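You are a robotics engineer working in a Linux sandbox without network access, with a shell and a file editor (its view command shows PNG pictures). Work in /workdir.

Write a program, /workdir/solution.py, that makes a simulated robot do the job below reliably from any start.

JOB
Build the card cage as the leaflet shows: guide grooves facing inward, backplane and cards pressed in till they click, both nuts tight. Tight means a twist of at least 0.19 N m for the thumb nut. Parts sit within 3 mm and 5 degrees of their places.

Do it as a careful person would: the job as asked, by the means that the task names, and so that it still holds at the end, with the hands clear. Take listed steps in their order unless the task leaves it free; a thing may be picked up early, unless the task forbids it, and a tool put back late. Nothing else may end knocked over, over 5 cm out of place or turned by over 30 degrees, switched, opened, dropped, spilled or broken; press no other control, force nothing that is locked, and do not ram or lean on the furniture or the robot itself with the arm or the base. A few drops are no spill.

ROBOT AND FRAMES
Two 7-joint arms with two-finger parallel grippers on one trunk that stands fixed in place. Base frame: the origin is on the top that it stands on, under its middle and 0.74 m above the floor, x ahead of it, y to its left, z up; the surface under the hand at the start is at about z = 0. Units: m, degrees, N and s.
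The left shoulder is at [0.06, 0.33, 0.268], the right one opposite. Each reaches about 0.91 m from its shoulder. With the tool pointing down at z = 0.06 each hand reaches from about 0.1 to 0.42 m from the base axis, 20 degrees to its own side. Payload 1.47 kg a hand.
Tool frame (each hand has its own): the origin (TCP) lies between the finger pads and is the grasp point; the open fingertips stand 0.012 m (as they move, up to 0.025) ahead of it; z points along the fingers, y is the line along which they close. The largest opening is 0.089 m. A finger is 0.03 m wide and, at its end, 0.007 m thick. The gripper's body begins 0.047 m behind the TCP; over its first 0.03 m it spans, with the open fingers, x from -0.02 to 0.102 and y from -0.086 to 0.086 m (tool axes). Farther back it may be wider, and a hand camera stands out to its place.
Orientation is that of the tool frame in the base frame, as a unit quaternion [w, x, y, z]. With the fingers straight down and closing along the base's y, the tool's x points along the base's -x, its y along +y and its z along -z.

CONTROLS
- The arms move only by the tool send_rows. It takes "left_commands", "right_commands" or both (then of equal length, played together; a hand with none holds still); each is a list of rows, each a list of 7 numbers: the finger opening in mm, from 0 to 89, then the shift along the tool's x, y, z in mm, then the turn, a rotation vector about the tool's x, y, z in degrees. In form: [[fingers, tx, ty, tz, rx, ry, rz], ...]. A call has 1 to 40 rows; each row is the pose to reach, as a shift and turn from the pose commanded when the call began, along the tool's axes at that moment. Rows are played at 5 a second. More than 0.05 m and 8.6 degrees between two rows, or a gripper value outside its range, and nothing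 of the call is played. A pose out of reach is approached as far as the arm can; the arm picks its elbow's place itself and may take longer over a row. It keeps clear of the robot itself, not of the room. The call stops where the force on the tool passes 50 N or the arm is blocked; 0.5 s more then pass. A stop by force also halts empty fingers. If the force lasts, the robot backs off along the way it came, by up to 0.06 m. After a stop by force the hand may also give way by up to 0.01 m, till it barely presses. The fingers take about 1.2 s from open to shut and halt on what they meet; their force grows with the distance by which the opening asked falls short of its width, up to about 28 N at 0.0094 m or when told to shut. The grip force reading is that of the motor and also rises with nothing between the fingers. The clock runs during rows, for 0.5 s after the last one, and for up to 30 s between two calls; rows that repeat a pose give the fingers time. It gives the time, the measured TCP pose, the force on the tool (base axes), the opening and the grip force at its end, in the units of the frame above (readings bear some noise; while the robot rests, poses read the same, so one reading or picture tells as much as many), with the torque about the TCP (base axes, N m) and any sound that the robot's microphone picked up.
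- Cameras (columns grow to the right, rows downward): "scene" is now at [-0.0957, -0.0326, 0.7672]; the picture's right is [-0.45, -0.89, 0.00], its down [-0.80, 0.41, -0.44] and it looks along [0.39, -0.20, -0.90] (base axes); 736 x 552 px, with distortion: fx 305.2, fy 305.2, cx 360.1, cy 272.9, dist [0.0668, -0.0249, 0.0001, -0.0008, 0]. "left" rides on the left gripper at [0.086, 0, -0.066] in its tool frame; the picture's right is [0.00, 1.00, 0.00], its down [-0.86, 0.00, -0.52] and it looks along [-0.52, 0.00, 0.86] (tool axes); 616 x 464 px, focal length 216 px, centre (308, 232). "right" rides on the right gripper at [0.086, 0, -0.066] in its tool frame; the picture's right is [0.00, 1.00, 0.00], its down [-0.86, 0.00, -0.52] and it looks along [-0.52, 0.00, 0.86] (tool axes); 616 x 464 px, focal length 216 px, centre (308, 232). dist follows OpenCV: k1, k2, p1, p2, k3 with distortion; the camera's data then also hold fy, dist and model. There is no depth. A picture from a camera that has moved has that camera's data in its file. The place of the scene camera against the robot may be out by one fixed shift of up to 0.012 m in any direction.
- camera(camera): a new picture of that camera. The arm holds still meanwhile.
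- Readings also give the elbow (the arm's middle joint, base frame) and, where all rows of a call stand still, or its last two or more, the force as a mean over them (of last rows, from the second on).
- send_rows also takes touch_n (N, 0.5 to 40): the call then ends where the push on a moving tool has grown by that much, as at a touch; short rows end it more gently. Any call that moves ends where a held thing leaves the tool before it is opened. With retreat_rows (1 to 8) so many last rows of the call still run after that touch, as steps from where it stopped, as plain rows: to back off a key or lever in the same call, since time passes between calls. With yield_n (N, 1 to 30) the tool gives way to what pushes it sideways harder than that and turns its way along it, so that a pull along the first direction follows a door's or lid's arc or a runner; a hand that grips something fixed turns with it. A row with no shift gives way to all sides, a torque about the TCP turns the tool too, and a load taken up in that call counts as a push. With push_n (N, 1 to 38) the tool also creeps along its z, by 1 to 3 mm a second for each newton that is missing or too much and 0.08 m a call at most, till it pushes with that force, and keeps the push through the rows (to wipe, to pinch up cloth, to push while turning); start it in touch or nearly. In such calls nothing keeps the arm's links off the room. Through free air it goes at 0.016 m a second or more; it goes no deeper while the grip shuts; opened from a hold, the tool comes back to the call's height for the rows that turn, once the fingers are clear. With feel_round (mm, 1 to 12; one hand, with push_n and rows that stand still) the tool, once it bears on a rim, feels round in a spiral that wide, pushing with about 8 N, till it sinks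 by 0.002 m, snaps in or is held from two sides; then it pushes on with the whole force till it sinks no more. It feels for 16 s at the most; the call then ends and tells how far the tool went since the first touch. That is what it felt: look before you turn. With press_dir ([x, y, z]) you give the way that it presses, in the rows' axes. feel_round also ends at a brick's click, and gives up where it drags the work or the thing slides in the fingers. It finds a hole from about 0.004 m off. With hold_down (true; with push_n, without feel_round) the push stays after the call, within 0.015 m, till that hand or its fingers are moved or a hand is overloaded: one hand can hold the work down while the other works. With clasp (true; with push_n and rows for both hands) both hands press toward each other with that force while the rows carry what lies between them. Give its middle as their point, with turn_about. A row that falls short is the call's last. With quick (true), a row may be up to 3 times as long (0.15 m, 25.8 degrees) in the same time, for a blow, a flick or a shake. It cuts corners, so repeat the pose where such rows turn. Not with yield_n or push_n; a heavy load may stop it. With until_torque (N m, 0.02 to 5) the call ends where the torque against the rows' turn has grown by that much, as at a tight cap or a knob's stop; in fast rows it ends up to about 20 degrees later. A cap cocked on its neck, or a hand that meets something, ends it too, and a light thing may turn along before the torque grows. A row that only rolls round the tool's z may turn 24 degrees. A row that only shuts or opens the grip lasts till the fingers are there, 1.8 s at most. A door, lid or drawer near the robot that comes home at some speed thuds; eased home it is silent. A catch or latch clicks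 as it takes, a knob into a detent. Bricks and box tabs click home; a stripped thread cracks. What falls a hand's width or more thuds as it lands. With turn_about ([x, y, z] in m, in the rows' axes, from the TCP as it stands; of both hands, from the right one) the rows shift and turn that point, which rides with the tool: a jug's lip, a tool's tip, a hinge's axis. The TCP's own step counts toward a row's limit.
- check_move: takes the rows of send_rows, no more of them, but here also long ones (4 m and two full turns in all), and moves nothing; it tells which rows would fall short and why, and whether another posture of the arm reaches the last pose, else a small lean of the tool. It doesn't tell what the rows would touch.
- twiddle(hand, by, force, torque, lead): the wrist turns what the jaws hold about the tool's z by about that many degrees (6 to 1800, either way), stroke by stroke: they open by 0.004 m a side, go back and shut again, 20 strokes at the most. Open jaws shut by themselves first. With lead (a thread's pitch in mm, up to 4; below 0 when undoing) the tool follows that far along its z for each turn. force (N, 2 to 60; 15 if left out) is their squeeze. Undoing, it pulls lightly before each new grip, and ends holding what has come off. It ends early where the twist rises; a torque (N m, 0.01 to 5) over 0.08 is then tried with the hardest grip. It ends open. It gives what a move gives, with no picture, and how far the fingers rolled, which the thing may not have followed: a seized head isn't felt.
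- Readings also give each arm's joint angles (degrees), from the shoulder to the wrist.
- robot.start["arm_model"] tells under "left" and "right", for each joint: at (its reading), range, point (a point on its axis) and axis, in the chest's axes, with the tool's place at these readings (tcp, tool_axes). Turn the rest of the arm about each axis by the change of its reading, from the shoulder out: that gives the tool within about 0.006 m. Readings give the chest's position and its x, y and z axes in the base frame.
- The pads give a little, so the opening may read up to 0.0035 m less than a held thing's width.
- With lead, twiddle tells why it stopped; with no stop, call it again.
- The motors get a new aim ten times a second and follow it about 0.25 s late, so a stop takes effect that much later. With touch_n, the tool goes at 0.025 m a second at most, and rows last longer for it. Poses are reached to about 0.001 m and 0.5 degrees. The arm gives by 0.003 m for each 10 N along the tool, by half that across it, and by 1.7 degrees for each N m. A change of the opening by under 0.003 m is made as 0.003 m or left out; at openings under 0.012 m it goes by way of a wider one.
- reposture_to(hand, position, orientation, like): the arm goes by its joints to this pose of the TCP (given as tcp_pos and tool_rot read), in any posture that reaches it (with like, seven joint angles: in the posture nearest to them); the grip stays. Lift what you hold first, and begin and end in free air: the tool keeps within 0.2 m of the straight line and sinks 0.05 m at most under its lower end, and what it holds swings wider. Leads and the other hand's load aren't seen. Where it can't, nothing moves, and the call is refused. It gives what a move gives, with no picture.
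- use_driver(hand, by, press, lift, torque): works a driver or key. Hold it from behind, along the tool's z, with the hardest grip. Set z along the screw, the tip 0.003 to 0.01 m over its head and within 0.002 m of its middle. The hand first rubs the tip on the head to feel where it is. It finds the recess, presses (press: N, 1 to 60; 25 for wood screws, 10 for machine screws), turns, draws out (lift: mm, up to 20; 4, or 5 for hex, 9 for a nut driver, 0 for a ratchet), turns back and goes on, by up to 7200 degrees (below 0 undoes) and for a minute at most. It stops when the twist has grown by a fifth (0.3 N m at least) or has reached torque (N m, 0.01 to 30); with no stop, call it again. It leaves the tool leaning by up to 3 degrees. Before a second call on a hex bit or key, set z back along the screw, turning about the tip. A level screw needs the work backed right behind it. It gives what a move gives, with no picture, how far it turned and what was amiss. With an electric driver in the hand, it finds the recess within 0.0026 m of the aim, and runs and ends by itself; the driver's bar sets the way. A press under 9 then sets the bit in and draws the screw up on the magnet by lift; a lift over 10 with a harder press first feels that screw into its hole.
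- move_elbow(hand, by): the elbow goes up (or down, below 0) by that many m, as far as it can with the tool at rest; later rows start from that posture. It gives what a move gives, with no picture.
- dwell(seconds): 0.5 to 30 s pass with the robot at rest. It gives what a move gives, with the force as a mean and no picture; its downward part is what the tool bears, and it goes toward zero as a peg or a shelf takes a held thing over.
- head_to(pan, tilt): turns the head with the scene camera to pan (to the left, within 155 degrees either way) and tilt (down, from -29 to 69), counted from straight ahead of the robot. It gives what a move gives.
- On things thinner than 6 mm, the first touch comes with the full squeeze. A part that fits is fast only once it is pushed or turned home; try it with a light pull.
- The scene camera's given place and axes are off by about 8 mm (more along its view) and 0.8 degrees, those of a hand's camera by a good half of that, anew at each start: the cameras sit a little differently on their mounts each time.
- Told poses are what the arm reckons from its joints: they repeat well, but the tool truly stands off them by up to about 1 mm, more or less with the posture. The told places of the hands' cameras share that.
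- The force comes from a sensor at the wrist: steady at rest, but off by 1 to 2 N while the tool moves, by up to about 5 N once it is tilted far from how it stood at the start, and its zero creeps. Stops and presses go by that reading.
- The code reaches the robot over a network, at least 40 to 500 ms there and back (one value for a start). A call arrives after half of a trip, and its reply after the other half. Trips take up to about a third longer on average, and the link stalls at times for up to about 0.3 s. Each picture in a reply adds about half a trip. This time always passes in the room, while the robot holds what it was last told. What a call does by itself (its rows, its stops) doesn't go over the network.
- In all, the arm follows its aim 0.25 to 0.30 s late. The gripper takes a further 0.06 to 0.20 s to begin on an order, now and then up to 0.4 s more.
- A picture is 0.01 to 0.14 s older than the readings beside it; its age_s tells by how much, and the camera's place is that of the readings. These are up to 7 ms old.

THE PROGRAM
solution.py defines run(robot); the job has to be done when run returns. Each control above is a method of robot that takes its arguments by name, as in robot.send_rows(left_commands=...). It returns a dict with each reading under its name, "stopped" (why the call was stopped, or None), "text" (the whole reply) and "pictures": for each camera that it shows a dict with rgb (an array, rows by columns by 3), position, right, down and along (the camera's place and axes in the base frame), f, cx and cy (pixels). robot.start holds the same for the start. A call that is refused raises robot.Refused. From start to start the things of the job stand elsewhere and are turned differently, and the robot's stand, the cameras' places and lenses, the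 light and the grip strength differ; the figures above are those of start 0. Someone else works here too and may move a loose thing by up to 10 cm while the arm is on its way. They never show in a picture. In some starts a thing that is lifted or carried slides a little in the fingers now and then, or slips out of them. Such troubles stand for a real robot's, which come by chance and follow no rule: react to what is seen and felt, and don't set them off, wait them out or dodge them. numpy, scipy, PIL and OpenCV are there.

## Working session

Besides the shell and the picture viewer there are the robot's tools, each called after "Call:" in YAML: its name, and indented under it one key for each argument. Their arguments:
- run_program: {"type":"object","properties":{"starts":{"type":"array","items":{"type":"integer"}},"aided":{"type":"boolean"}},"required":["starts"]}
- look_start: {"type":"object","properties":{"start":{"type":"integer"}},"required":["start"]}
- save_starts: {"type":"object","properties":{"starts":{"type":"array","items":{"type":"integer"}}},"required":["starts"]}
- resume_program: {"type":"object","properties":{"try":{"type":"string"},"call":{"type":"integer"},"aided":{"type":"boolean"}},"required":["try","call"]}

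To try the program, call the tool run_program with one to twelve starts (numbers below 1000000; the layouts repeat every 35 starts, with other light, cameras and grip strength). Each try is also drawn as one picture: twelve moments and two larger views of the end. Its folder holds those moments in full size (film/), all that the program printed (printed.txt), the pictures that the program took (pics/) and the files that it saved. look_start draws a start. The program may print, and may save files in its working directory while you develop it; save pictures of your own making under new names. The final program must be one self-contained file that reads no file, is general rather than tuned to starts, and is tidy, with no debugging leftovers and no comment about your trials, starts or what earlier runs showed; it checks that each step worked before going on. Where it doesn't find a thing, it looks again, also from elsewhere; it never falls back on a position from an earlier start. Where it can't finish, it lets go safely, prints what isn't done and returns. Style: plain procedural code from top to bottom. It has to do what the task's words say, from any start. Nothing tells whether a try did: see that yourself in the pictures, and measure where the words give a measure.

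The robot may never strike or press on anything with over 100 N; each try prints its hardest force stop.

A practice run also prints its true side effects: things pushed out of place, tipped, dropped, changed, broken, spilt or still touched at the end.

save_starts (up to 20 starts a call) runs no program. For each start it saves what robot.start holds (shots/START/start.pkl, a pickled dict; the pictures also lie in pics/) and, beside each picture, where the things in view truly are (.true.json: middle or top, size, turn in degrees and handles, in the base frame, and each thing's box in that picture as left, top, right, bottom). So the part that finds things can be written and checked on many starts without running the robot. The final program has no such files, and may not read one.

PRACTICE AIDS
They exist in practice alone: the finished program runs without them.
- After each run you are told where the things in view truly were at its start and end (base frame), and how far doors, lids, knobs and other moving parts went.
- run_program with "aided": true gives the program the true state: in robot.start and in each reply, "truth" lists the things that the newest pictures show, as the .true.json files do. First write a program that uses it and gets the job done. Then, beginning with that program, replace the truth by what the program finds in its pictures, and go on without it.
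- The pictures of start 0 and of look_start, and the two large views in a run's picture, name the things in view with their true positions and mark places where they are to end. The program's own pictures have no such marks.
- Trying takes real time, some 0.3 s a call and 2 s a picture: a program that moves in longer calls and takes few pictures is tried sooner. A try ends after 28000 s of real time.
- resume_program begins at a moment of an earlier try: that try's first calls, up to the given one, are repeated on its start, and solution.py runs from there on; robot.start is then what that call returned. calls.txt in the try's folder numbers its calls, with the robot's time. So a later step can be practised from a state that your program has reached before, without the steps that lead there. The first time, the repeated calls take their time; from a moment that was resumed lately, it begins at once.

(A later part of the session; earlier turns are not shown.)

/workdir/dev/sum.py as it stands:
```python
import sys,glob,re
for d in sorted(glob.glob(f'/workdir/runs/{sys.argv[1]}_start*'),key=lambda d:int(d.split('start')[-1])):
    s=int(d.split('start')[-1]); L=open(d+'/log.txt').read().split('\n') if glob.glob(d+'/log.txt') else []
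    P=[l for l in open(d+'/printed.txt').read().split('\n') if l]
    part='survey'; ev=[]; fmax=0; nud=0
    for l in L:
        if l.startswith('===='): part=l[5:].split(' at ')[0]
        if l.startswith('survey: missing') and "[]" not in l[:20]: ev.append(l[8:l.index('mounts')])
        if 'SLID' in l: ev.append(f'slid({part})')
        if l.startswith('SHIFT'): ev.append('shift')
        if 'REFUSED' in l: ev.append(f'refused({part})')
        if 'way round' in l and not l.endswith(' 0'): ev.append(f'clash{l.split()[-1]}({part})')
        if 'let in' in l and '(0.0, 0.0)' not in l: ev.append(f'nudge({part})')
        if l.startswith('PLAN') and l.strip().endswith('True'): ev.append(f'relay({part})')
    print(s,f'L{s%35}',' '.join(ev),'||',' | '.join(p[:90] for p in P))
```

Call:
run_program:
  starts: [122,120,95,96,97,98,99,100,101,102,103,104]
  aided: true

```text
start 122: the program ran to its end; ended at 1110 s after 439 calls; force stops 0; side effects: none; picture: runs/037_start122/film.png
truly, at the start (base frame, m): cage chassis middle [0.271, 0.201, 0.064], turned -8.0 degrees; card guide middle [0.568, 0.358, 0.048], turned 45.0 degrees; card guide middle [0.54, 0.33, 0.048], turned 45.0 degrees; card guide middle [0.512, 0.301, 0.048], turned 45.0 degrees; card guide middle [0.484, 0.273, 0.048], turned 45.0 degrees; card guide middle [0.605, 0.321, 0.048], turned -135.0 degrees; card guide middle [0.577, 0.293, 0.048], turned -135.0 degrees; card guide middle [0.549, 0.265, 0.048], turned -135.0 degrees; card guide middle [0.52, 0.236, 0.048], turned -135.0 degrees; hold-down bar middle [0.01, 0.172, 0.006], turned -55.0 degrees; backplane middle [0.407, 0.493, 0.008], turned 33.0 degrees; red card middle [0.158, -0.047, 0.053], turned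 -135.0 degrees; green card middle [0.22, 0.015, 0.053], turned -135.0 degrees; blue card middle [0.127, -0.079, 0.053], turned -135.0 degrees; yellow card middle [0.189, -0.016, 0.053], turned -135.0 degrees; thumb nut middle [0.044, -0.143, 0.007], turned -141.0 degrees
truly, at the end (base frame, m): cage chassis middle [0.283, 0.199, 0.064], turned -6.0 degrees; card guide middle [0.348, 0.244, 0.053], turned -6.0 degrees; card guide middle [0.308, 0.248, 0.053], turned -6.0 degrees; card guide middle [0.268, 0.253, 0.053], turned -6.0 degrees; card guide middle [0.229, 0.257, 0.053], turned -7.0 degrees; card guide middle [0.337, 0.141, 0.053], turned 174.0 degrees; card guide middle [0.297, 0.145, 0.053], turned 174.0 degrees; card guide middle [0.257, 0.149, 0.053], turned 174.0 degrees; card guide middle [0.218, 0.153, 0.053], turned 174.0 degrees; hold-down bar middle [0.287, 0.228, 0.109], turned 174.0 degrees; backplane middle [0.283, 0.199, 0.022], turned -6.0 degrees; red card middle [0.223, 0.205, 0.07], turned -6.0 degrees; green card middle [0.263, 0.201, 0.07], turned -6.0 degrees; blue card middle [0.303, 0.196, 0.07], turned -6.0 degrees; yellow card middle [0.342, 0.192, 0.07], turned -6.0 degrees; thumb nut middle [0.183, 0.239, 0.122], turned 31.0 degrees
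first nut: the first nut is not where it was
the cage is built

start 120: the program ran to its end; ended at 890 s after 390 calls; force stops 0; side effects: none; picture: runs/037_start120/film.png
truly, at the start (base frame, m): cage chassis middle [0.23, 0.165, 0.064], turned 178.0 degrees; card guide middle [0.299, 0.505, 0.048], turned 90.0 degrees; card guide middle [0.299, 0.465, 0.048], turned 90.0 degrees; card guide middle [0.299, 0.425, 0.048], turned 90.0 degrees; card guide middle [0.299, 0.385, 0.048], turned 90.0 degrees; card guide middle [0.351, 0.505, 0.048], turned -90.0 degrees; card guide middle [0.351, 0.465, 0.048], turned -90.0 degrees; card guide middle [0.351, 0.425, 0.048], turned -90.0 degrees; card guide middle [0.351, 0.385, 0.048], turned -90.0 degrees; hold-down bar middle [0.043, -0.084, 0.006], turned 3.0 degrees; backplane middle [0.116, 0.462, 0.008], turned 166.0 degrees; red card middle [0.295, -0.072, 0.053], turned -90.0 degrees; green card middle [0.295, 0.016, 0.053], turned -90.0 degrees; blue card middle [0.295, -0.116, 0.053], turned -90.0 degrees; yellow card middle [0.295, -0.028, 0.053], turned -90.0 degrees; thumb nut middle [0.12, 0.006, 0.007], turned 11.0 degrees
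truly, at the end (base frame, m): cage chassis middle [0.23, 0.166, 0.064], turned 178.0 degrees; card guide middle [0.168, 0.116, 0.053], turned 178.0 degrees; card guide middle [0.208, 0.115, 0.053], turned 178.0 degrees; card guide middle [0.248, 0.113, 0.053], turned 179.0 degrees; card guide middle [0.288, 0.112, 0.053], turned 178.0 degrees; card guide middle [0.172, 0.22, 0.053], turned -2.0 degrees; card guide middle [0.212, 0.219, 0.053], turned -2.0 degrees; card guide middle [0.252, 0.217, 0.053], turned -2.0 degrees; card guide middle [0.292, 0.216, 0.053], turned -2.0 degrees; hold-down bar middle [0.23, 0.135, 0.109], turned -2.0 degrees; backplane middle [0.23, 0.166, 0.022], turned 178.0 degrees; red card middle [0.29, 0.164, 0.07], turned 178.0 degrees; green card middle [0.25, 0.165, 0.07], turned 178.0 degrees; blue card middle [0.21, 0.167, 0.07], turned 178.0 degrees; yellow card middle [0.17, 0.168, 0.07], turned 178.0 degrees; thumb nut middle [0.125, 0.139, 0.122], turned -63.0 degrees
the cage is built

start 95: the program ran to its end; ended at 801 s after 377 calls; force stops 0; side effects: none; picture: runs/037_start95/film.png
truly, at the start (base frame, m): cage chassis middle [0.326, 0.055, 0.064], turned -91.0 degrees; card guide middle [0.349, 0.355, 0.048], turned 90.0 degrees; card guide middle [0.349, 0.315, 0.048], turned 90.0 degrees; card guide middle [0.349, 0.275, 0.048], turned 90.0 degrees; card guide middle [0.349, 0.235, 0.048], turned 90.0 degrees; card guide middle [0.401, 0.355, 0.048], turned -90.0 degrees; card guide middle [0.401, 0.315, 0.048], turned -90.0 degrees; card guide middle [0.401, 0.275, 0.048], turned -90.0 degrees; card guide middle [0.401, 0.235, 0.048], turned -90.0 degrees; hold-down bar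 middle [0.154, -0.056, 0.006], turned 116.0 degrees; backplane middle [0.202, 0.366, 0.008], turned -70.0 degrees; red card middle [0.345, -0.222, 0.053], turned -90.0 degrees; green card middle [0.345, -0.134, 0.053], turned -90.0 degrees; blue card middle [0.345, -0.266, 0.053], turned -90.0 degrees; yellow card middle [0.345, -0.178, 0.053], turned -90.0 degrees; thumb nut middle [0.288, -0.357, 0.007], turned 127.0 degrees
truly, at the end (base frame, m): cage chassis middle [0.326, 0.055, 0.064], turned -91.0 degrees; card guide middle [0.377, -0.006, 0.053], turned -91.0 degrees; card guide middle [0.378, 0.035, 0.053], turned -91.0 degrees; card guide middle [0.378, 0.075, 0.053], turned -91.0 degrees; card guide middle [0.379, 0.115, 0.053], turned -91.0 degrees; card guide middle [0.273, -0.004, 0.053], turned 90.0 degrees; card guide middle [0.273, 0.036, 0.053], turned 89.0 degrees; card guide middle [0.274, 0.076, 0.053], turned 90.0 degrees; card guide middle [0.274, 0.116, 0.053], turned 89.0 degrees; hold-down bar middle [0.356, 0.055, 0.109], turned -90.0 degrees; backplane middle [0.326, 0.055, 0.022], turned -91.0 degrees; red card middle [0.326, 0.115, 0.07], turned -91.0 degrees; green card middle [0.326, 0.075, 0.07], turned -91.0 degrees; blue card middle [0.326, 0.035, 0.07], turned -91.0 degrees; yellow card middle [0.325, -0.005, 0.07], turned -91.0 degrees; thumb nut middle [0.355, -0.049, 0.122], turned 145.0 degrees
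the cage is built

start 96: the program ran to its end; ended at 1024 s after 444 calls; force stops 0; side effects: none; picture: runs/037_start96/film.png
truly, at the start (base frame, m): cage chassis middle [0.274, -0.224, 0.064], turned 50.0 degrees; hold-down bar middle [0.304, -0.492, 0.006], turned -42.0 degrees; backplane middle [0.12, -0.101, 0.008], turned -147.0 degrees; red card middle [0.543, -0.337, 0.053], turned -45.0 degrees; green card middle [0.48, -0.275, 0.053], turned -45.0 degrees; blue card middle [0.574, -0.368, 0.053], turned -45.0 degrees; yellow card middle [0.511, -0.306, 0.053], turned -45.0 degrees; thumb nut middle [0.692, -0.195, 0.007], turned -168.0 degrees; thumb nut middle [0.601, -0.403, 0.007], turned -96.0 degrees; leaflet middle [0.494, 0.043, 0.133], turned -46.0 degrees
truly, at the end (base frame, m): cage chassis middle [0.295, -0.217, 0.064], turned 44.0 degrees; card guide middle [0.302, -0.138, 0.053], turned 45.0 degrees; card guide middle [0.273, -0.166, 0.053], turned 44.0 degrees; card guide middle [0.244, -0.194, 0.053], turned 44.0 degrees; card guide middle [0.216, -0.222, 0.053], turned 44.0 degrees; card guide middle [0.374, -0.213, 0.053], turned -136.0 degrees; card guide middle [0.345, -0.241, 0.053], turned -136.0 degrees; card guide middle [0.317, -0.268, 0.053], turned -136.0 degrees; card guide middle [0.288, -0.296, 0.053], turned -136.0 degrees; hold-down bar middle [0.274, -0.196, 0.109], turned 44.0 degrees; backplane middle [0.295, -0.217, 0.022], turned 44.0 degrees; red card middle [0.252, -0.259, 0.07], turned 44.0 degrees; green card middle [0.28, -0.231, 0.07], turned 44.0 degrees; blue card middle [0.309, -0.203, 0.07], turned 44.0 degrees; yellow card middle [0.338, -0.175, 0.07], turned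 44.0 degrees; thumb nut middle [0.199, -0.268, 0.122], turned -165.0 degrees
backplane: the backplane is not where it was
the cage is built

start 97: the program ran to its end; ended at 824 s after 381 calls; force stops 0; side effects: none; picture: runs/037_start97/film.png
truly, at the start (base frame, m): cage chassis middle [0.343, 0.253, 0.064], turned -87.0 degrees; card guide middle [0.349, 0.555, 0.048], turned 90.0 degrees; card guide middle [0.349, 0.515, 0.048], turned 90.0 degrees; card guide middle [0.349, 0.475, 0.048], turned 90.0 degrees; card guide middle [0.349, 0.435, 0.048], turned 90.0 degrees; card guide middle [0.401, 0.555, 0.048], turned -90.0 degrees; card guide middle [0.401, 0.515, 0.048], turned -90.0 degrees; card guide middle [0.401, 0.475, 0.048], turned -90.0 degrees; card guide middle [0.401, 0.435, 0.048], turned -90.0 degrees; hold-down bar middle [0.186, 0.233, 0.006], turned -98.0 degrees; backplane middle [0.192, 0.499, 0.008], turned 127.0 degrees; red card middle [0.345, -0.022, 0.053], turned -90.0 degrees; green card middle [0.345, 0.066, 0.053], turned -90.0 degrees; blue card middle [0.345, -0.066, 0.053], turned -90.0 degrees; yellow card middle [0.345, 0.022, 0.053], turned -90.0 degrees; thumb nut middle [0.287, -0.226, 0.007], turned -28.0 degrees
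truly, at the end (base frame, m): cage chassis middle [0.342, 0.253, 0.064], turned -87.0 degrees; card guide middle [0.397, 0.195, 0.053], turned -87.0 degrees; card guide middle [0.395, 0.235, 0.053], turned -87.0 degrees; card guide middle [0.393, 0.276, 0.053], turned -87.0 degrees; card guide middle [0.391, 0.315, 0.053], turned -87.0 degrees; card guide middle [0.294, 0.19, 0.053], turned 92.0 degrees; card guide middle [0.291, 0.23, 0.053], turned 93.0 degrees; card guide middle [0.289, 0.27, 0.053], turned 93.0 degrees; card guide middle [0.287, 0.31, 0.053], turned 93.0 degrees; hold-down bar middle [0.373, 0.254, 0.109], turned -87.0 degrees; backplane middle [0.342, 0.253, 0.022], turned -87.0 degrees; red card middle [0.339, 0.313, 0.07], turned -87.0 degrees; green card middle [0.341, 0.273, 0.07], turned -87.0 degrees; blue card middle [0.343, 0.233, 0.07], turned -87.0 degrees; yellow card middle [0.345, 0.193, 0.07], turned -87.0 degrees; thumb nut middle [0.367, 0.358, 0.122], turned 24.0 degrees
the cage is built

start 98: the program ran to its end; ended at 968 s after 461 calls; force stops 0; side effects: none; picture: runs/037_start98/film.png
truly, at the start (base frame, m): cage chassis middle [0.285, 0.216, 0.064], turned -158.0 degrees; card guide middle [0.349, 0.555, 0.048], turned 90.0 degrees; card guide middle [0.349, 0.515, 0.048], turned 90.0 degrees; card guide middle [0.349, 0.475, 0.048], turned 90.0 degrees; card guide middle [0.349, 0.435, 0.048], turned 90.0 degrees; card guide middle [0.401, 0.555, 0.048], turned -90.0 degrees; card guide middle [0.401, 0.515, 0.048], turned -90.0 degrees; card guide middle [0.401, 0.475, 0.048], turned -90.0 degrees; card guide middle [0.401, 0.435, 0.048], turned -90.0 degrees; hold-down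 bar middle [0.261, -0.196, 0.006], turned 11.0 degrees; backplane middle [0.153, 0.46, 0.008], turned -174.0 degrees; red card middle [0.345, -0.022, 0.053], turned -90.0 degrees; green card middle [0.345, 0.066, 0.053], turned -90.0 degrees; blue card middle [0.345, -0.066, 0.053], turned -90.0 degrees; yellow card middle [0.345, 0.022, 0.053], turned -90.0 degrees; thumb nut middle [0.187, -0.053, 0.007], turned 26.0 degrees
truly, at the end (base frame, m): cage chassis middle [0.285, 0.217, 0.064], turned -158.0 degrees; card guide middle [0.248, 0.147, 0.053], turned -158.0 degrees; card guide middle [0.285, 0.161, 0.053], turned -158.0 degrees; card guide middle [0.322, 0.176, 0.053], turned -159.0 degrees; card guide middle [0.21, 0.243, 0.053], turned 22.0 degrees; card guide middle [0.247, 0.258, 0.053], turned 22.0 degrees; card guide middle [0.284, 0.273, 0.053], turned 22.0 degrees; card guide middle [0.321, 0.287, 0.053], turned 22.0 degrees; hold-down bar middle [0.296, 0.188, 0.109], turned 21.0 degrees; backplane middle [0.285, 0.217, 0.022], turned -159.0 degrees; green card middle [0.303, 0.224, 0.07], turned -158.0 degrees; blue card middle [0.266, 0.21, 0.07], turned -158.0 degrees; yellow card middle [0.229, 0.195, 0.07], turned -159.0 degrees; thumb nut middle [0.199, 0.151, 0.122], turned 94.0 degrees
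backplane: the backplane is not where it was
red card: the red card does not go in
the cage is built

start 99: the program ran to its end; ended at 894 s after 372 calls; force stops 0; side effects: none; picture: runs/037_start99/film.png
truly, at the start (base frame, m): cage chassis middle [0.343, 0.264, 0.064], turned 166.0 degrees; card guide middle [0.349, 0.555, 0.048], turned 90.0 degrees; card guide middle [0.349, 0.515, 0.048], turned 90.0 degrees; card guide middle [0.349, 0.475, 0.048], turned 90.0 degrees; card guide middle [0.349, 0.435, 0.048], turned 90.0 degrees; card guide middle [0.401, 0.555, 0.048], turned -90.0 degrees; card guide middle [0.401, 0.515, 0.048], turned -90.0 degrees; card guide middle [0.401, 0.475, 0.048], turned -90.0 degrees; card guide middle [0.401, 0.435, 0.048], turned -90.0 degrees; hold-down bar middle [0.099, -0.027, 0.006], turned -97.0 degrees; backplane middle [0.159, 0.473, 0.008], turned -80.0 degrees; red card middle [0.345, -0.022, 0.053], turned -90.0 degrees; green card middle [0.345, 0.066, 0.053], turned -90.0 degrees; blue card middle [0.345, -0.066, 0.053], turned -90.0 degrees; yellow card middle [0.345, 0.022, 0.053], turned -90.0 degrees; thumb nut middle [0.156, 0.073, 0.007], turned -83.0 degrees
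truly, at the end (base frame, m): cage chassis middle [0.343, 0.264, 0.064], turned 166.0 degrees; card guide middle [0.272, 0.228, 0.053], turned 166.0 degrees; card guide middle [0.311, 0.218, 0.053], turned 166.0 degrees; card guide middle [0.35, 0.209, 0.053], turned 166.0 degrees; card guide middle [0.389, 0.199, 0.053], turned 166.0 degrees; card guide middle [0.297, 0.329, 0.053], turned -14.0 degrees; card guide middle [0.336, 0.319, 0.053], turned -14.0 degrees; card guide middle [0.375, 0.31, 0.053], turned -14.0 degrees; card guide middle [0.414, 0.3, 0.053], turned -14.0 degrees; hold-down bar middle [0.336, 0.234, 0.109], turned -14.0 degrees; backplane middle [0.343, 0.264, 0.022], turned 166.0 degrees; red card middle [0.401, 0.249, 0.07], turned 166.0 degrees; green card middle [0.362, 0.259, 0.07], turned 166.0 degrees; blue card middle [0.324, 0.269, 0.07], turned 166.0 degrees; yellow card middle [0.285, 0.278, 0.07], turned 166.0 degrees; thumb nut middle [0.235, 0.26, 0.122], turned -48.0 degrees
the cage is built

start 100: the program ran to its end; ended at 909 s after 403 calls; force stops 0; side effects: none; picture: runs/037_start100/film.png
truly, at the start (base frame, m): cage chassis middle [0.451, -0.251, 0.064], turned -123.0 degrees; card guide middle [0.208, 0.003, 0.048], turned 135.0 degrees; card guide middle [0.236, -0.025, 0.048], turned 135.0 degrees; card guide middle [0.264, -0.054, 0.048], turned 135.0 degrees; card guide middle [0.293, -0.082, 0.048], turned 135.0 degrees; card guide middle [0.245, 0.04, 0.048], turned -45.0 degrees; card guide middle [0.273, 0.011, 0.048], turned -45.0 degrees; card guide middle [0.301, -0.017, 0.048], turned -45.0 degrees; card guide middle [0.33, -0.045, 0.048], turned -45.0 degrees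; hold-down bar middle [0.364, -0.527, 0.006], turned 118.0 degrees; backplane middle [0.152, -0.197, 0.008], turned 142.0 degrees; red card middle [0.613, -0.408, 0.053], turned -45.0 degrees; green card middle [0.551, -0.346, 0.053], turned -45.0 degrees; blue card middle [0.644, -0.439, 0.053], turned -45.0 degrees; yellow card middle [0.582, -0.377, 0.053], turned -45.0 degrees; thumb nut middle [0.742, -0.405, 0.007], turned 57.0 degrees
truly, at the end (base frame, m): cage chassis middle [0.451, -0.251, 0.064], turned -123.0 degrees; card guide middle [0.462, -0.329, 0.053], turned -123.0 degrees; card guide middle [0.484, -0.296, 0.053], turned -123.0 degrees; card guide middle [0.506, -0.262, 0.053], turned -123.0 degrees; card guide middle [0.527, -0.229, 0.053], turned -123.0 degrees; card guide middle [0.375, -0.272, 0.053], turned 57.0 degrees; card guide middle [0.397, -0.239, 0.053], turned 57.0 degrees; card guide middle [0.419, -0.205, 0.053], turned 57.0 degrees; card guide middle [0.441, -0.172, 0.053], turned 57.0 degrees; hold-down bar middle [0.477, -0.266, 0.109], turned -123.0 degrees; backplane middle [0.451, -0.251, 0.022], turned -123.0 degrees; red card middle [0.484, -0.2, 0.07], turned -123.0 degrees; green card middle [0.462, -0.234, 0.07], turned -123.0 degrees; blue card middle [0.44, -0.267, 0.07], turned -123.0 degrees; yellow card middle [0.418, -0.301, 0.07], turned -123.0 degrees; thumb nut middle [0.42, -0.354, 0.122], turned 41.0 degrees
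backplane: stopped in row 6 (left hand): the held thing left the tool; the commanded pose is now the measured one
the cage is built

start 101: the program ran to its end; ended at 844 s after 393 calls; force stops 0; side effects: none; picture: runs/037_start101/film.png
truly, at the start (base frame, m): cage chassis middle [0.319, -0.413, 0.064], turned -85.0 degrees; card guide middle [0.208, 0.003, 0.048], turned 135.0 degrees; card guide middle [0.236, -0.025, 0.048], turned 135.0 degrees; card guide middle [0.264, -0.054, 0.048], turned 135.0 degrees; card guide middle [0.293, -0.082, 0.048], turned 135.0 degrees; card guide middle [0.245, 0.04, 0.048], turned -45.0 degrees; card guide middle [0.273, 0.011, 0.048], turned -45.0 degrees; card guide middle [0.301, -0.017, 0.048], turned -45.0 degrees; card guide middle [0.33, -0.045, 0.048], turned -45.0 degrees; hold-down bar middle [0.668, -0.61, 0.006], turned -36.0 degrees; backplane middle [0.178, -0.201, 0.008], turned -106.0 degrees; red card middle [0.613, -0.408, 0.053], turned -45.0 degrees; green card middle [0.551, -0.346, 0.053], turned -45.0 degrees; blue card middle [0.644, -0.439, 0.053], turned -45.0 degrees; yellow card middle [0.582, -0.377, 0.053], turned -45.0 degrees; thumb nut middle [0.521, -0.485, 0.007], turned 153.0 degrees
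truly, at the end (base frame, m): cage chassis middle [0.319, -0.413, 0.064], turned -85.0 degrees; card guide middle [0.376, -0.468, 0.053], turned -84.0 degrees; card guide middle [0.372, -0.428, 0.053], turned -85.0 degrees; card guide middle [0.369, -0.389, 0.053], turned -85.0 degrees; card guide middle [0.365, -0.349, 0.053], turned -84.0 degrees; card guide middle [0.272, -0.477, 0.053], turned 95.0 degrees; card guide middle [0.269, -0.437, 0.053], turned 95.0 degrees; card guide middle [0.265, -0.398, 0.053], turned 95.0 degrees; card guide middle [0.262, -0.358, 0.053], turned 95.0 degrees; hold-down bar middle [0.349, -0.411, 0.109], turned -85.0 degrees; backplane middle [0.319, -0.413, 0.022], turned -85.0 degrees; red card middle [0.314, -0.353, 0.07], turned -85.0 degrees; green card middle [0.317, -0.393, 0.07], turned -85.0 degrees; blue card middle [0.321, -0.433, 0.07], turned -85.0 degrees; yellow card middle [0.324, -0.473, 0.07], turned -85.0 degrees; thumb nut middle [0.34, -0.307, 0.122], turned -179.0 degrees
backplane: the backplane is not where it was
the cage is built

start 102: the program ran to its end; ended at 836 s after 359 calls; force stops 0; side effects: none; picture: runs/037_start102/film.png
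truly, at the start (base frame, m): cage chassis middle [0.317, 0.222, 0.064], turned 160.0 degrees; card guide middle [0.349, 0.555, 0.048], turned 90.0 degrees; card guide middle [0.349, 0.515, 0.048], turned 90.0 degrees; card guide middle [0.349, 0.475, 0.048], turned 90.0 degrees; card guide middle [0.349, 0.435, 0.048], turned 90.0 degrees; card guide middle [0.401, 0.555, 0.048], turned -90.0 degrees; card guide middle [0.401, 0.515, 0.048], turned -90.0 degrees; card guide middle [0.401, 0.475, 0.048], turned -90.0 degrees; card guide middle [0.401, 0.435, 0.048], turned -90.0 degrees; backplane middle [0.19, 0.533, 0.008], turned 59.0 degrees; red card middle [0.345, -0.022, 0.053], turned -90.0 degrees; green card middle [0.345, 0.066, 0.053], turned -90.0 degrees; blue card middle [0.345, -0.066, 0.053], turned -90.0 degrees; yellow card middle [0.345, 0.022, 0.053], turned -90.0 degrees; thumb nut middle [0.397, -0.191, 0.007], turned -143.0 degrees; thumb nut middle [0.485, -0.069, 0.007], turned -115.0 degrees
truly, at the end (base frame, m): cage chassis middle [0.317, 0.222, 0.064], turned 160.0 degrees; card guide middle [0.243, 0.194, 0.053], turned 160.0 degrees; card guide middle [0.28, 0.18, 0.053], turned 160.0 degrees; card guide middle [0.318, 0.166, 0.053], turned 160.0 degrees; card guide middle [0.355, 0.153, 0.053], turned 160.0 degrees; card guide middle [0.278, 0.291, 0.053], turned -20.0 degrees; card guide middle [0.316, 0.277, 0.053], turned -20.0 degrees; card guide middle [0.353, 0.264, 0.053], turned -20.0 degrees; hold-down bar middle [0.306, 0.193, 0.109], turned -20.0 degrees; backplane middle [0.317, 0.222, 0.022], turned 160.0 degrees; red card middle [0.373, 0.201, 0.07], turned 160.0 degrees; green card middle [0.335, 0.215,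 0.07], turned 160.0 degrees; blue card middle [0.298, 0.229, 0.07], turned 160.0 degrees; yellow card middle [0.26, 0.242, 0.07], turned 160.0 degrees; thumb nut middle [0.209, 0.229, 0.122], turned -120.0 degrees
the cage is built

start 103: the program ran to its end; ended at 968 s after 490 calls; force stops 0; side effects: none; picture: runs/037_start103/film.png
truly, at the start (base frame, m): cage chassis middle [0.35, 0.204, 0.064], turned 125.0 degrees; card guide middle [0.349, 0.505, 0.048], turned 90.0 degrees; card guide middle [0.349, 0.465, 0.048], turned 90.0 degrees; card guide middle [0.349, 0.425, 0.048], turned 90.0 degrees; card guide middle [0.349, 0.385, 0.048], turned 90.0 degrees; card guide middle [0.401, 0.505, 0.048], turned -90.0 degrees; card guide middle [0.401, 0.465, 0.048], turned -90.0 degrees; card guide middle [0.401, 0.425, 0.048], turned -90.0 degrees; card guide middle [0.401, 0.385, 0.048], turned -90.0 degrees; hold-down bar middle [0.178, -0.199, 0.006], turned -23.0 degrees; backplane middle [0.348, 0.643, 0.008], turned 37.0 degrees; red card middle [0.345, -0.072, 0.053], turned -90.0 degrees; green card middle [0.345, 0.016, 0.053], turned -90.0 degrees; blue card middle [0.345, -0.116, 0.053], turned -90.0 degrees; yellow card middle [0.345, -0.028, 0.053], turned -90.0 degrees; thumb nut middle [0.084, 0.149, 0.007], turned 134.0 degrees
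truly, at the end (base frame, m): cage chassis middle [0.35, 0.204, 0.064], turned 125.0 degrees; card guide middle [0.273, 0.223, 0.053], turned 125.0 degrees; card guide middle [0.296, 0.19, 0.053], turned 125.0 degrees; card guide middle [0.319, 0.158, 0.053], turned 125.0 degrees; card guide middle [0.342, 0.125, 0.053], turned 125.0 degrees; card guide middle [0.358, 0.283, 0.053], turned -55.0 degrees; card guide middle [0.381, 0.25, 0.053], turned -55.0 degrees; card guide middle [0.404, 0.218, 0.053], turned -55.0 degrees; card guide middle [0.427, 0.185, 0.053], turned -55.0 degrees; hold-down bar middle [0.326, 0.186, 0.109], turned -55.0 degrees; backplane middle [0.35, 0.204, 0.022], turned 125.0 degrees; red card middle [0.385, 0.155, 0.07], turned 125.0 degrees; green card middle [0.362, 0.188, 0.07], turned 125.0 degrees; blue card middle [0.339, 0.22, 0.07], turned 125.0 degrees; yellow card middle [0.316, 0.253, 0.07], turned 125.0 degrees; thumb nut middle [0.266, 0.272, 0.122], turned -113.0 degrees
bar: the bar does not go in
bar: the bar does not go in
the cage is built

start 104: the program ran to its end; ended at 798 s after 370 calls; force stops 0; side effects: none; picture: runs/037_start104/film.png
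truly, at the start (base frame, m): cage chassis middle [0.225, -0.155, 0.064], turned 37.0 degrees; card guide middle [0.349, 0.155, 0.048], turned 90.0 degrees; card guide middle [0.349, 0.115, 0.048], turned 90.0 degrees; card guide middle [0.349, 0.075, 0.048], turned 90.0 degrees; card guide middle [0.349, 0.035, 0.048], turned 90.0 degrees; card guide middle [0.401, 0.155, 0.048], turned -90.0 degrees; card guide middle [0.401, 0.115, 0.048], turned -90.0 degrees; card guide middle [0.401, 0.075, 0.048], turned -90.0 degrees; card guide middle [0.401, 0.035, 0.048], turned -90.0 degrees; backplane middle [0.142, 0.092, 0.008], turned -66.0 degrees; red card middle [0.345, -0.422, 0.053], turned -90.0 degrees; green card middle [0.345, -0.334, 0.053], turned -90.0 degrees; blue card middle [0.345, -0.466, 0.053], turned -90.0 degrees; yellow card middle [0.345, -0.378, 0.053], turned -90.0 degrees; thumb nut middle [0.284, -0.616, 0.007], turned 150.0 degrees; thumb nut middle [0.393, -0.166, 0.007], turned -53.0 degrees
truly, at the end (base frame, m): cage chassis middle [0.229, -0.149, 0.064], turned 35.0 degrees; card guide middle [0.248, -0.072, 0.053], turned 35.0 degrees; card guide middle [0.215, -0.095, 0.053], turned 36.0 degrees; card guide middle [0.183, -0.118, 0.053], turned 35.0 degrees; card guide middle [0.15, -0.141, 0.053], turned 35.0 degrees; card guide middle [0.308, -0.157, 0.053], turned -145.0 degrees; card guide middle [0.276, -0.18, 0.053], turned -145.0 degrees; card guide middle [0.243, -0.203, 0.053], turned -145.0 degrees; card guide middle [0.21, -0.226, 0.053], turned -144.0 degrees; hold-down bar middle [0.212, -0.125, 0.109], turned -145.0 degrees; backplane middle [0.229, -0.149, 0.022], turned 35.0 degrees; red card middle [0.18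, -0.184, 0.07], turned 35.0 degrees; green card middle [0.213, -0.161, 0.07], turned 35.0 degrees; blue card middle [0.245, -0.138, 0.07], turned 35.0 degrees; yellow card middle [0.278, -0.115, 0.07], turned 35.0 degrees; thumb nut middle [0.297, -0.065, 0.122], turned -127.0 degrees
the cage is built
```

```bash
cd /workdir && python3 dev/sum.py 037 2>&1 | head -80; ls runs | tail -20
```

```text
95 L25 slid(guide 5) slid(guide 5) || the cage is built
96 L26 missing ['second nut']  shift shift slid(guide 3) slid(guide 3) || backplane: the backplane is not where it was | the cage is built
97 L27 nudge(bar) nudge(bar) nudge(bar) nudge(bar) nudge(bar) || the cage is built
98 L28 slid(guide 5) slid(guide 5) slid(red card) slid(red card) slid(red card) slid(red card) nudge(red card) slid(red card) nudge(red card) slid(red card) nudge(red card) slid(red card) nudge(red card) slid(red card) nudge(red card) slid(red card) nudge(red card) slid(red card) nudge(red card) slid(red card) nudge(red card) slid(red card) slid(red card) slid(red card) slid(red card) slid(red card) || backplane: the backplane is not where it was | red card: the red card does not go in | the cage is built
99 L29  || the cage is built
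100 L30  || backplane: stopped in row 6 (left hand): the held thing left the tool; the commanded pose  | the cage is built
101 L31 missing ['bar']  || backplane: the backplane is not where it was | the cage is built
102 L32  || the cage is built
103 L33 slid(bar) nudge(bar) nudge(bar) nudge(bar) nudge(bar) nudge(bar) nudge(bar) nudge(bar) nudge(bar) nudge(bar) nudge(bar) slid(bar) nudge(bar) nudge(bar) nudge(bar) nudge(bar) nudge(bar) nudge(bar) slid(bar) slid(bar) || bar: the bar does not go in | bar: the bar does not go in | the cage is built
104 L34 shift slid(yellow card) slid(yellow card) || the cage is built
120 L15 relay(backplane) || the cage is built
122 L17 shift clash3(bar) refused(first nut) refused(first nut) clash8(first nut) refused(first nut) clash2(second nut) || first nut: the first nut is not where it was | the cage is built
035_start91
035_start92
035_start93
035_start94
036_start83
036_start85
036_start87
036_start91
037_start100
037_start101
037_start102
037_start103
037_start104
037_start120
037_start122
037_start95
037_start96
037_start97
037_start98
037_start99
```

```bash
cd /workdir && cat dev/lg.sh; wc -l src/*; cat src/j_work.py
```

```text
#!/bin/bash
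# lg.sh run 'from label' nlines [all]
if [ -z "$4" ]; then grep -v '^  \[' runs/$1/log.txt | grep -v ' cand '; else cat runs/$1/log.txt; fi | grep -A"$3" -m1 "==== $2" | cut -c1-${W:-165}
   66 src/a_geom.py
  196 src/b_shape.py
   78 src/c_arm.py
  195 src/d_see.py
  104 src/e_find.py
   73 src/f_world.py
  272 src/g_plan.py
  181 src/h_move.py
  275 src/i_know.py
  392 src/j_work.py
 1832 total


# ---------------------------------------------------------------- the steps of the job
# For each kind of part: how far above its seat it meets the cage; below which height it is caught and may be
# pushed on; how far above the seat it is let down to; and below which height it counts as in.

FITS = {'backplane': (14.5, 10, -1, 4), 'guide': (19.5, 20, -2.5, 8), 'card': (67, 63.5, -1, 9),
        'bar': (25, 21.5, 13.5, 17.5), 'nut': (13, 16, 3, 10)}
CLICKING = ('backplane', 'card')
THREAD = 6.5  # how far above its seat a nut lies before it is turned
NUDGES = ((0, 0), (0, 0), (0, 1), (0, -1), (1, 0), (-1, 0), (1.3, 1.3), (-1.3, -1.3), (1.3, -1.3), (-1.3, 1.3))


def has_hold(hand):
    return -3.5 < gap_of(hand) - state['way']['width'] < 2.5


def check_hold(hand):
    if not has_hold(hand):
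        raise RuntimeError(f'the {hand} hand has no proper hold')


def tool_for(hand, T):
    """The pose of the tool that brings its load to this pose."""
    return T @ inv(things[load_of(hand)]['pose'])


def choose_way(name, aside):
    """Plans how to bring the part to its seat or, if it lies badly or is to go aside, to a better spot first."""
    goals, lift = [where('cage') @ T for T in seats(name)], max(FITS[kind(name)][2], 0)
    may_stand = things[name]['base'] in (None, 'spot') and name not in CARDS
    way = {'cost': np.inf} if may_stand and (aside or not is_upright(name)) else plan(name, goals, lift)
    if may_stand and way['cost'] > 80:
        way = min(way, plan_relay(name, goals, lift), key=lambda choice: choice['cost'])
    if way['cost'] == np.inf and not is_upright(name):
        way = plan_turn(name, goals)
    if way['cost'] == np.inf:
        raise RuntimeError(f'no hand can bring the {name} to its seat')
    _log('PLAN', name, way['hand'], round(way['cost']), twist(way['grip']), bearing(way['hand'], way['start']), bearing(way['hand'], way['goal']), way.get('relay', ''))
    state['way'] = {**way, 'seat': inv(where('cage')) @ way['goal']}
    put(name, way['start'], things[name]['base'])
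    return way['hand'], way['grip'], way['width']


def fetch(name, aside):
    """Comes down on the part from above, grips it and lifts it."""
    base = things[name]['base']
    for _ in range(4):
        hand, grip, width = choose_way(name, aside)
        things[name]['tried'].append((hand, state['way']['number']))
        go(hand, raised(where(name) @ grip, hand_blocks(width + CLEARANCE)))
        if base or is_in_place(name, look(hand)):
            break
    else:
        raise RuntimeError(f'the {name} is not where it was')
    hover = top_of(name) + 12 - carry(where(name) @ grip, [(x, 0, fingertip(width)) for x in (-15, 15)])[:, 2].min()
    move(hand, raised(where(name) @ grip, hand_blocks(width + CLEARANCE)), gap=width + CLEARANCE)
    move(hand, moved(where(name) @ grip, (0, 0, hover)), rests=1)
    view = look(hand)
    if refit(base or name, view, 3) < SURE or (base and refit_rider(name, view, (0.5, 0.5, 0.3, 0.3, 0.3, 0.5)) < SURE):
        raise RuntimeError(f'the {name} is not where it was')
    T = where(name) @ grip
    if move(hand, moved(T, (0, 0, hover - 4)), T, rests=1, touch_n=5):
        if where(hand)[2, 3] > T[2, 3] + 2:
            raise RuntimeError(f'the fingers met something at the {name}')
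        move(hand, moved(aim_of(hand), (0, 0, 1.2)))
    x, _, z, _, tip, _ = twist(inv(where(hand)) @ T)
    move(hand, gap=0)
    check_hold(hand)
    gripped = pose(x, 0, z, 0, tip, 0) @ inv(grip)
    things[name].update(base=hand, pose=gripped, gripped=gripped, origin=(base, things[name]['pose']))
    rise(hand)
    check_hold(hand)


def let_go(hand, base, T):
    """Opens the fingers and draws them up from the part, which then stands at this pose on the base."""
    move(hand, gap=state['way']['width'] + CLEARANCE)
    things[load_of(hand)].update(base=base, pose=T)
    move(hand, moved(aim_of(hand), (0, 0, 6)), moved(aim_of(hand), (0, 0, 34)), rests=1)


def set_down(hand, base, T):
    """Lowers the load to this pose on the base, outside the cage."""
    go(hand, raised(tool_for(hand, where(base) @ T), loaded_hand(hand)))
    check_hold(hand)
    refit_load(hand, look(hand))
    goal = tool_for(hand, where(base) @ T)
    move(hand, raised(goal, loaded_hand(hand), 100 if base else 30))
    move(hand, moved(goal, (0, 0, -1)), touch_n=8)
    let_go(hand, base, T)
    rise(hand)


def way_in(hand, name, goal):
    """The tool's poses by which its load goes in; a card goes one corner first, leaning as suits the arm."""
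    entry, _, depth, _ = FITS[kind(name)]
    if kind(name) != 'card':
        return [tool_for(hand, goal @ pose(z=z)) for z in (entry + 5, depth)]
    steps = ((-1.6, 5, 5), (-1.6, -3, 5), (0.9, -3, 5), (0.9, -4, 2.5), (0.9, -6, 0), (0, -10, 0), (0, depth - entry, 0))
    ways = [[tool_for(hand, goal @ pose(0, side * (50 + y), entry + 9 + z, -side * tilt) @ pose(0, -50 * side, -9))
             for y, z, tilt in steps] for side in (1, -1)]
    return min(ways, key=lambda way: strain(hand, way[1], 13, obstacles(name)))


def let_in(hand, name, seat, high_view):
    """Lines the part up over its seat and lets it down, trying a little to the sides where it catches."""
    entry, caught, depth, inside = FITS[kind(name)]
    for nudge in NUDGES:
        move(hand, tool_for(hand, where('cage') @ seat @ pose(z=entry + 11)), rests=2)
        view = look(hand)
        if refit('cage', view, 1.5) < 0.45 and refit('cage', view, 5) < SURE:
            raise RuntimeError('the cage is not where it was')
        check_hold(hand)
        refit_load(hand, view, [high_view])
        state['tare'] = sensed(hand, 'wrist_force')
        goal = where('cage') @ seat @ pose(*nudge)
        move(hand, *way_in(hand, name, goal), touch_n=3.5)
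        for push in (6, 9):
            height = (inv(goal) @ where(name))[2, 3]
            if depth + 5 < height < caught:
                _log('   push on', name, twist(inv(goal) @ where(name)))
                move(hand, moved(aim_of(hand), (0, 0, depth - height)), touch_n=push)
        _log('   let in', name, nudge, twist(inv(goal) @ where(name)))
        if (inv(goal) @ where(name))[2, 3] < inside:
            return
        move(hand, moved(aim_of(hand), (0, 0, 4)), *[tool_for(hand, goal @ pose(z=entry + z)) for z in (11, 50)], rests=1)
        high_view = look(hand)
    raise RuntimeError(f'the {name} does not go in')


def press(hand, name):
    """Pushes the part down ever harder, giving way sideways, till it clicks."""
    start = aim_of(hand)
    for push in (10, 18, 24, 29, 34, 38, 42):
        if state['clicks'] == 0:
            x, y, z = sensed(hand, 'wrist_force') - state['tare']
            move(hand, moved(aim_of(hand), (0.15 * x, 0.15 * y, (z - push) / 2.7)), rests=2)
            _log('   press', push, twist(inv(where('cage') @ state['way']['seat']) @ where(name)))
    move(hand, moved(start, where(hand)[:3, 3] - start[:3, 3]))
    if state['clicks'] == 0:
        raise RuntimeError(f'the {name} does not click')


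def is_seated(name, view):
    """Whether the picture shows the part at its pose in the cage, and no higher."""
    T = things[name]['pose']
    refit('cage', view, 1.5)
    refit_slide(name, [view], where(name), ((3, 0), (8, 0)))
    match = refit_rider(name, view, (1, 1, 1, 0.7, 0.7, 0.7))
    found, things[name]['pose'] = things[name]['pose'], T
    return match > 0.33 and is_near(T, found, 3.5, 4)


def place(hand, name):
    """Carries the load to the cage and puts it into its seat."""
    seat = state['way']['seat']
    for _ in range(4):
        go(hand, raised(tool_for(hand, where('cage') @ seat), loaded_hand(hand)))
        check_hold(hand)
        view = look(hand)
        if is_in_place('cage', view):
            break
    else:
        raise RuntimeError('the cage is not where it was')
    refit_load(hand, view)
    move(hand, raised(tool_for(hand, where('cage') @ seat), loaded_hand(hand)))
    state['clicks'] = 0
    let_in(hand, name, seat, view)
    if kind(name) in CLICKING:
        press(hand, name)
    let_go(hand, 'cage', seat @ pose(z=THREAD * (name in NUTS)))
    things[name]['seated'] = is_seated(name, look(hand)) or state['clicks'] > 0
    recolour_cage()
    rise(hand)
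    if not things[name]['seated']:
        raise RuntimeError(f'the {name} is not seen in its seat')


def make_room():
    """Drags the empty chassis a little, lifting it by a socket, if a stud stands too near an arm's column."""
    for _ in range(4):
        if (way := plan_shift()) is None:
            return
        hand, grip, shift = way
        _log('SHIFT', hand, twist(grip), shift)
        go(hand, raised(where('cage') @ grip, hand_blocks(32)))
        if not is_in_place('cage', look(hand)):
            continue
        move(hand, moved(where('cage') @ grip, (0, 0, 120)), gap=32, rests=2)
        if refit('cage', look(hand), 3) > SURE:
            T = where('cage') @ grip
            if not move(hand, moved(T, (0, 0, 20)), T, touch_n=5):
                move(hand, gap=0)
                drag = [moved(T, share * (shift + 6 * unit(shift)) + (0, 0, 6)) for share in np.linspace(0, 1, 22)]
                move(hand, moved(T, (0, 0, 3)), drag[0], *drag, moved(T, shift + 3 * unit(shift) + (0, 0, 1)), rests=2)
                put('cage', moved(where('cage'), 0.9 * shift))
                move(hand, gap=32)
        rise(hand)
        is_in_place('cage', look(hand))


def plan_twist(name):
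    """The hand and pose from which the nut can be turned through a whole stroke."""
    room, (x, y, z) = obstacles(name), where(name)[:3, 3]
    choices = []
    for hand in HANDS:
        for roll in range(-160, 11, 10):
            T = downward(x, y, z + 3 + fingertip(25), bearing(hand, where(name))[1] + 180 - roll)
            cost = max(strain(hand, T @ pose(rz=turn), 39, room) for turn in range(0, 151, 30))
            choices.append((cost + 10 * (hand in state['parked']), hand, T))
    return min(choices, key=lambda choice: choice[0])


def tighten(name):
    """Turns the nut down till the twist rises."""
    cost, hand, T = plan_twist(name)
    _log('TWIST', name, hand, cost, bearing(hand, T))
    if cost == np.inf:
        raise RuntimeError(f'no hand can turn the {name}')
    grip = inv(where(name)) @ T
    go(hand, raised(T, hand_blocks(39)))
    move(hand, moved(T, (0, 0, 30)), gap=39, rests=2)
    if refit('cage', look(hand), 3) < SURE:
        raise RuntimeError('the cage is not where it was')
    T = where(name) @ grip
    if move(hand, moved(T, (0, 0, 24)), T, touch_n=5):
        raise RuntimeError(f'the fingers met something at the {name}')
    for _ in range(4):
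        start = sensed(hand, 'joint angles')[6]
        stop = use('twiddle', hand=hand, by=1800, lead=1.0, torque=0.28)
        state['aim'][hand] = reading(hand)
        things[name]['pose'][2, 3] += (where(hand) @ inv(grip))[2, 3] - where(name)[2, 3]
        _log('   nut height', things[name]['pose'][2, 3])
        if stop:
            break
        back = (start - sensed(hand, 'joint angles')[6]) * MIRROR[hand][6]
        move(hand, aim_of(hand) @ pose(rz=back / 2), aim_of(hand) @ pose(rz=back), gap=39, turn=20)
        move(hand, where(name) @ grip)
    move(hand, gap=39)
    rise(hand)
    view = look(hand)
    refit('cage', view, 3)
    refit_rider(name, view, (0.3, 0.3, 2.5, 0, 0, 0))
    if 'torque' not in stop or things[name]['pose'][2, 3] > seats(name)[0][2, 3] + 2.5:
        raise RuntimeError(f'the {name} is not down and tight')


def recover(name, regrip):
    """After a step has gone amiss: lifts a held part clear, and puts it back to regrip it, or finds out where it is."""
    hand = max(HANDS, key=lambda side: (load_of(side) is not None, side not in state['parked']))
    move(hand, rests=4)
    if load_of(hand) and has_hold(hand):
        rise(hand)
        if regrip:
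            set_down(hand, *things[name]['origin'])
        return
    near, seat = where(name if is_known(name) else 'cage'), seats(name)[0] @ pose(z=THREAD * (name in NUTS))
    places = [(things[name]['base'], things[name]['pose'])]
    if load_of(hand) or not is_known(name):
        _log('LOST', name, twist(where(name)))
        places = [things[name]['origin'], ('cage', seat)]
        put(name, NOWHERE)
    move(hand, gap=min(max(gap_of(hand) + 8, 26), 89))
    rise(hand)
    if not things[name]['seated']:
        locate(name, [place for place in places if place[0] not in (None, 'spot')], near)
        if kind(name) not in CLICKING and is_near(where('cage') @ seat, where(name), 3, 3):
            things[name].update(base='cage', pose=seat, seated=True)
            recolour_cage()


def roll_bar():
    """Rolls the bar from its narrow side onto its broad one."""
    cost, hand, (start, end) = plan_roll()
    _log('ROLL', hand, cost)
    if cost == np.inf:
        raise RuntimeError('no hand can get at the bar')
    go(hand, raised(start, hand_blocks(0)))
    move(hand, gap=0)
    move(hand, moved(start, (0, 0, 15)))
    move(hand, start, end, touch_n=8)
    rise(hand)
    move(hand, gap=39)
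    search('bar', where('spot'))


def advance(name, aside=False):
    """Takes the part to its seat, or to a spot where it lies better; one that may have toppled is looked over first."""
    if things[name]['base'] is None and (name in GUIDES or not is_upright(name)):
        search(name, where(name if is_known(name) else 'holder'))
    if name == 'bar' and is_lying(name):
        roll_bar()
        return
    if things[name]['base'] not in HANDS:
        fetch(name, aside)
    if 'relay' in state['way']:
        set_down(things[name]['base'], None, state['way']['goal'])
    else:
        place(things[name]['base'], name)


def set_aside(name):
    """Moves a loose part from where the filled cage would hem it in, if there is a way."""
    goals = [where('cage') @ T for T in seats(name)]
    while things[name]['base'] in HANDS or (is_upright(name) and is_hemmed_in(name)
                                            and plan_relay(name, goals, 0)['cost'] < np.inf):
        advance(name, aside=True)


def install(name):
    """The leaflet's step for this part."""
    if name == 'backplane' and things[name]['base'] not in (*HANDS, 'cage'):
        make_room()
    for _ in range(6):
        if not things[name]['seated']:
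            advance(name)
    if not things[name]['seated']:
        raise RuntimeError(f'the {name} keeps lying badly')
    if name in NUTS:
        tighten(name)


def put_off(name):
    """Leaves a fallen guide till the holder is empty: it changes names with the last one there."""
    waiting = family('holder')[1:]
    if name in GUIDES and waiting and things[name]['base'] in (None, 'spot'):
        _log('PUT OFF', name, waiting[-1])
        things[name], things[waiting[-1]] = things[waiting[-1]], things[name]


def attempt(step, name):
    """Does the step, anew where it goes amiss; tells whether it got done."""
    _snap(name) if step is install else _log('==== aside', name)
    regrip = False
    for failures in range(7):
        try:
            if failures:
                recover(name, regrip)
            step(name)
            return True
        except Exception as trouble:
            print(f'{name}: {trouble}')
            regrip = failures % 2 == 1 or 'reach' in str(trouble)
            _log('TROUBLE', name, trouble, '' if isinstance(trouble, RuntimeError) else _tb.format_exc())
            put_off(name)
    return False


def begin(robot):
    """Raises the hands and finds the things; tells whether all are found."""
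    state.update(robot=robot, clicks=0, parked=set(), unreached=[], tool={}, offsets={hand: [] for hand in HANDS},
                 chance=np.random.default_rng(0))
    note_reply(robot.start)
    state.update(aim={hand: reading(hand) for hand in HANDS}, gap={hand: 89 for hand in HANDS})
    for _ in range(3):
        try:
            for hand in HANDS:
                move(hand, moved(aim_of(hand), (0, 0, max(HIGH - aim_of(hand)[2, 3], 0))))
            survey()
            return True
        except Exception as trouble:
            print(f'looking round: {trouble}')
            _log('TROUBLE survey', trouble, '' if isinstance(trouble, RuntimeError) else _tb.format_exc())
    return False


def clear_hand(hand):
    """Puts back what the hand still holds, or else lays it down where it is, and takes the hand up."""
    if load_of(hand) and has_hold(hand):
        try:
            set_down(hand, *things[load_of(hand)]['origin'])
        except RuntimeError:
            move(hand, moved(aim_of(hand), (0, 0, -aim_of(hand)[2, 3])), touch_n=5)
    move(hand, gap=min(max(gap_of(hand) + 8, 26), 89))
    rise(hand)
    move(hand, moved(aim_of(hand), (0, 0, np.clip(HIGH - aim_of(hand)[2, 3], 0, 100))))


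def run(robot):
    to_do = [(install, 'backplane'), *[(set_aside, name) for name in ('bar', *NUTS)],
             *[(install, name) for name in (*GUIDES, *CARDS, 'bar', *NUTS)]]
    if begin(robot):
        _skip(to_do)
        while to_do and attempt(*to_do[0]):
            to_do.pop(0)
    for hand in [hand for hand in HANDS if hand not in state['parked'] or load_of(hand)]:
        try:
            clear_hand(hand)
        except Exception as trouble:
            print(f'{hand} hand: {trouble}')
    print('not done: ' + ', '.join(name for step, name in to_do if step is install) if to_do else 'the cage is built')
```

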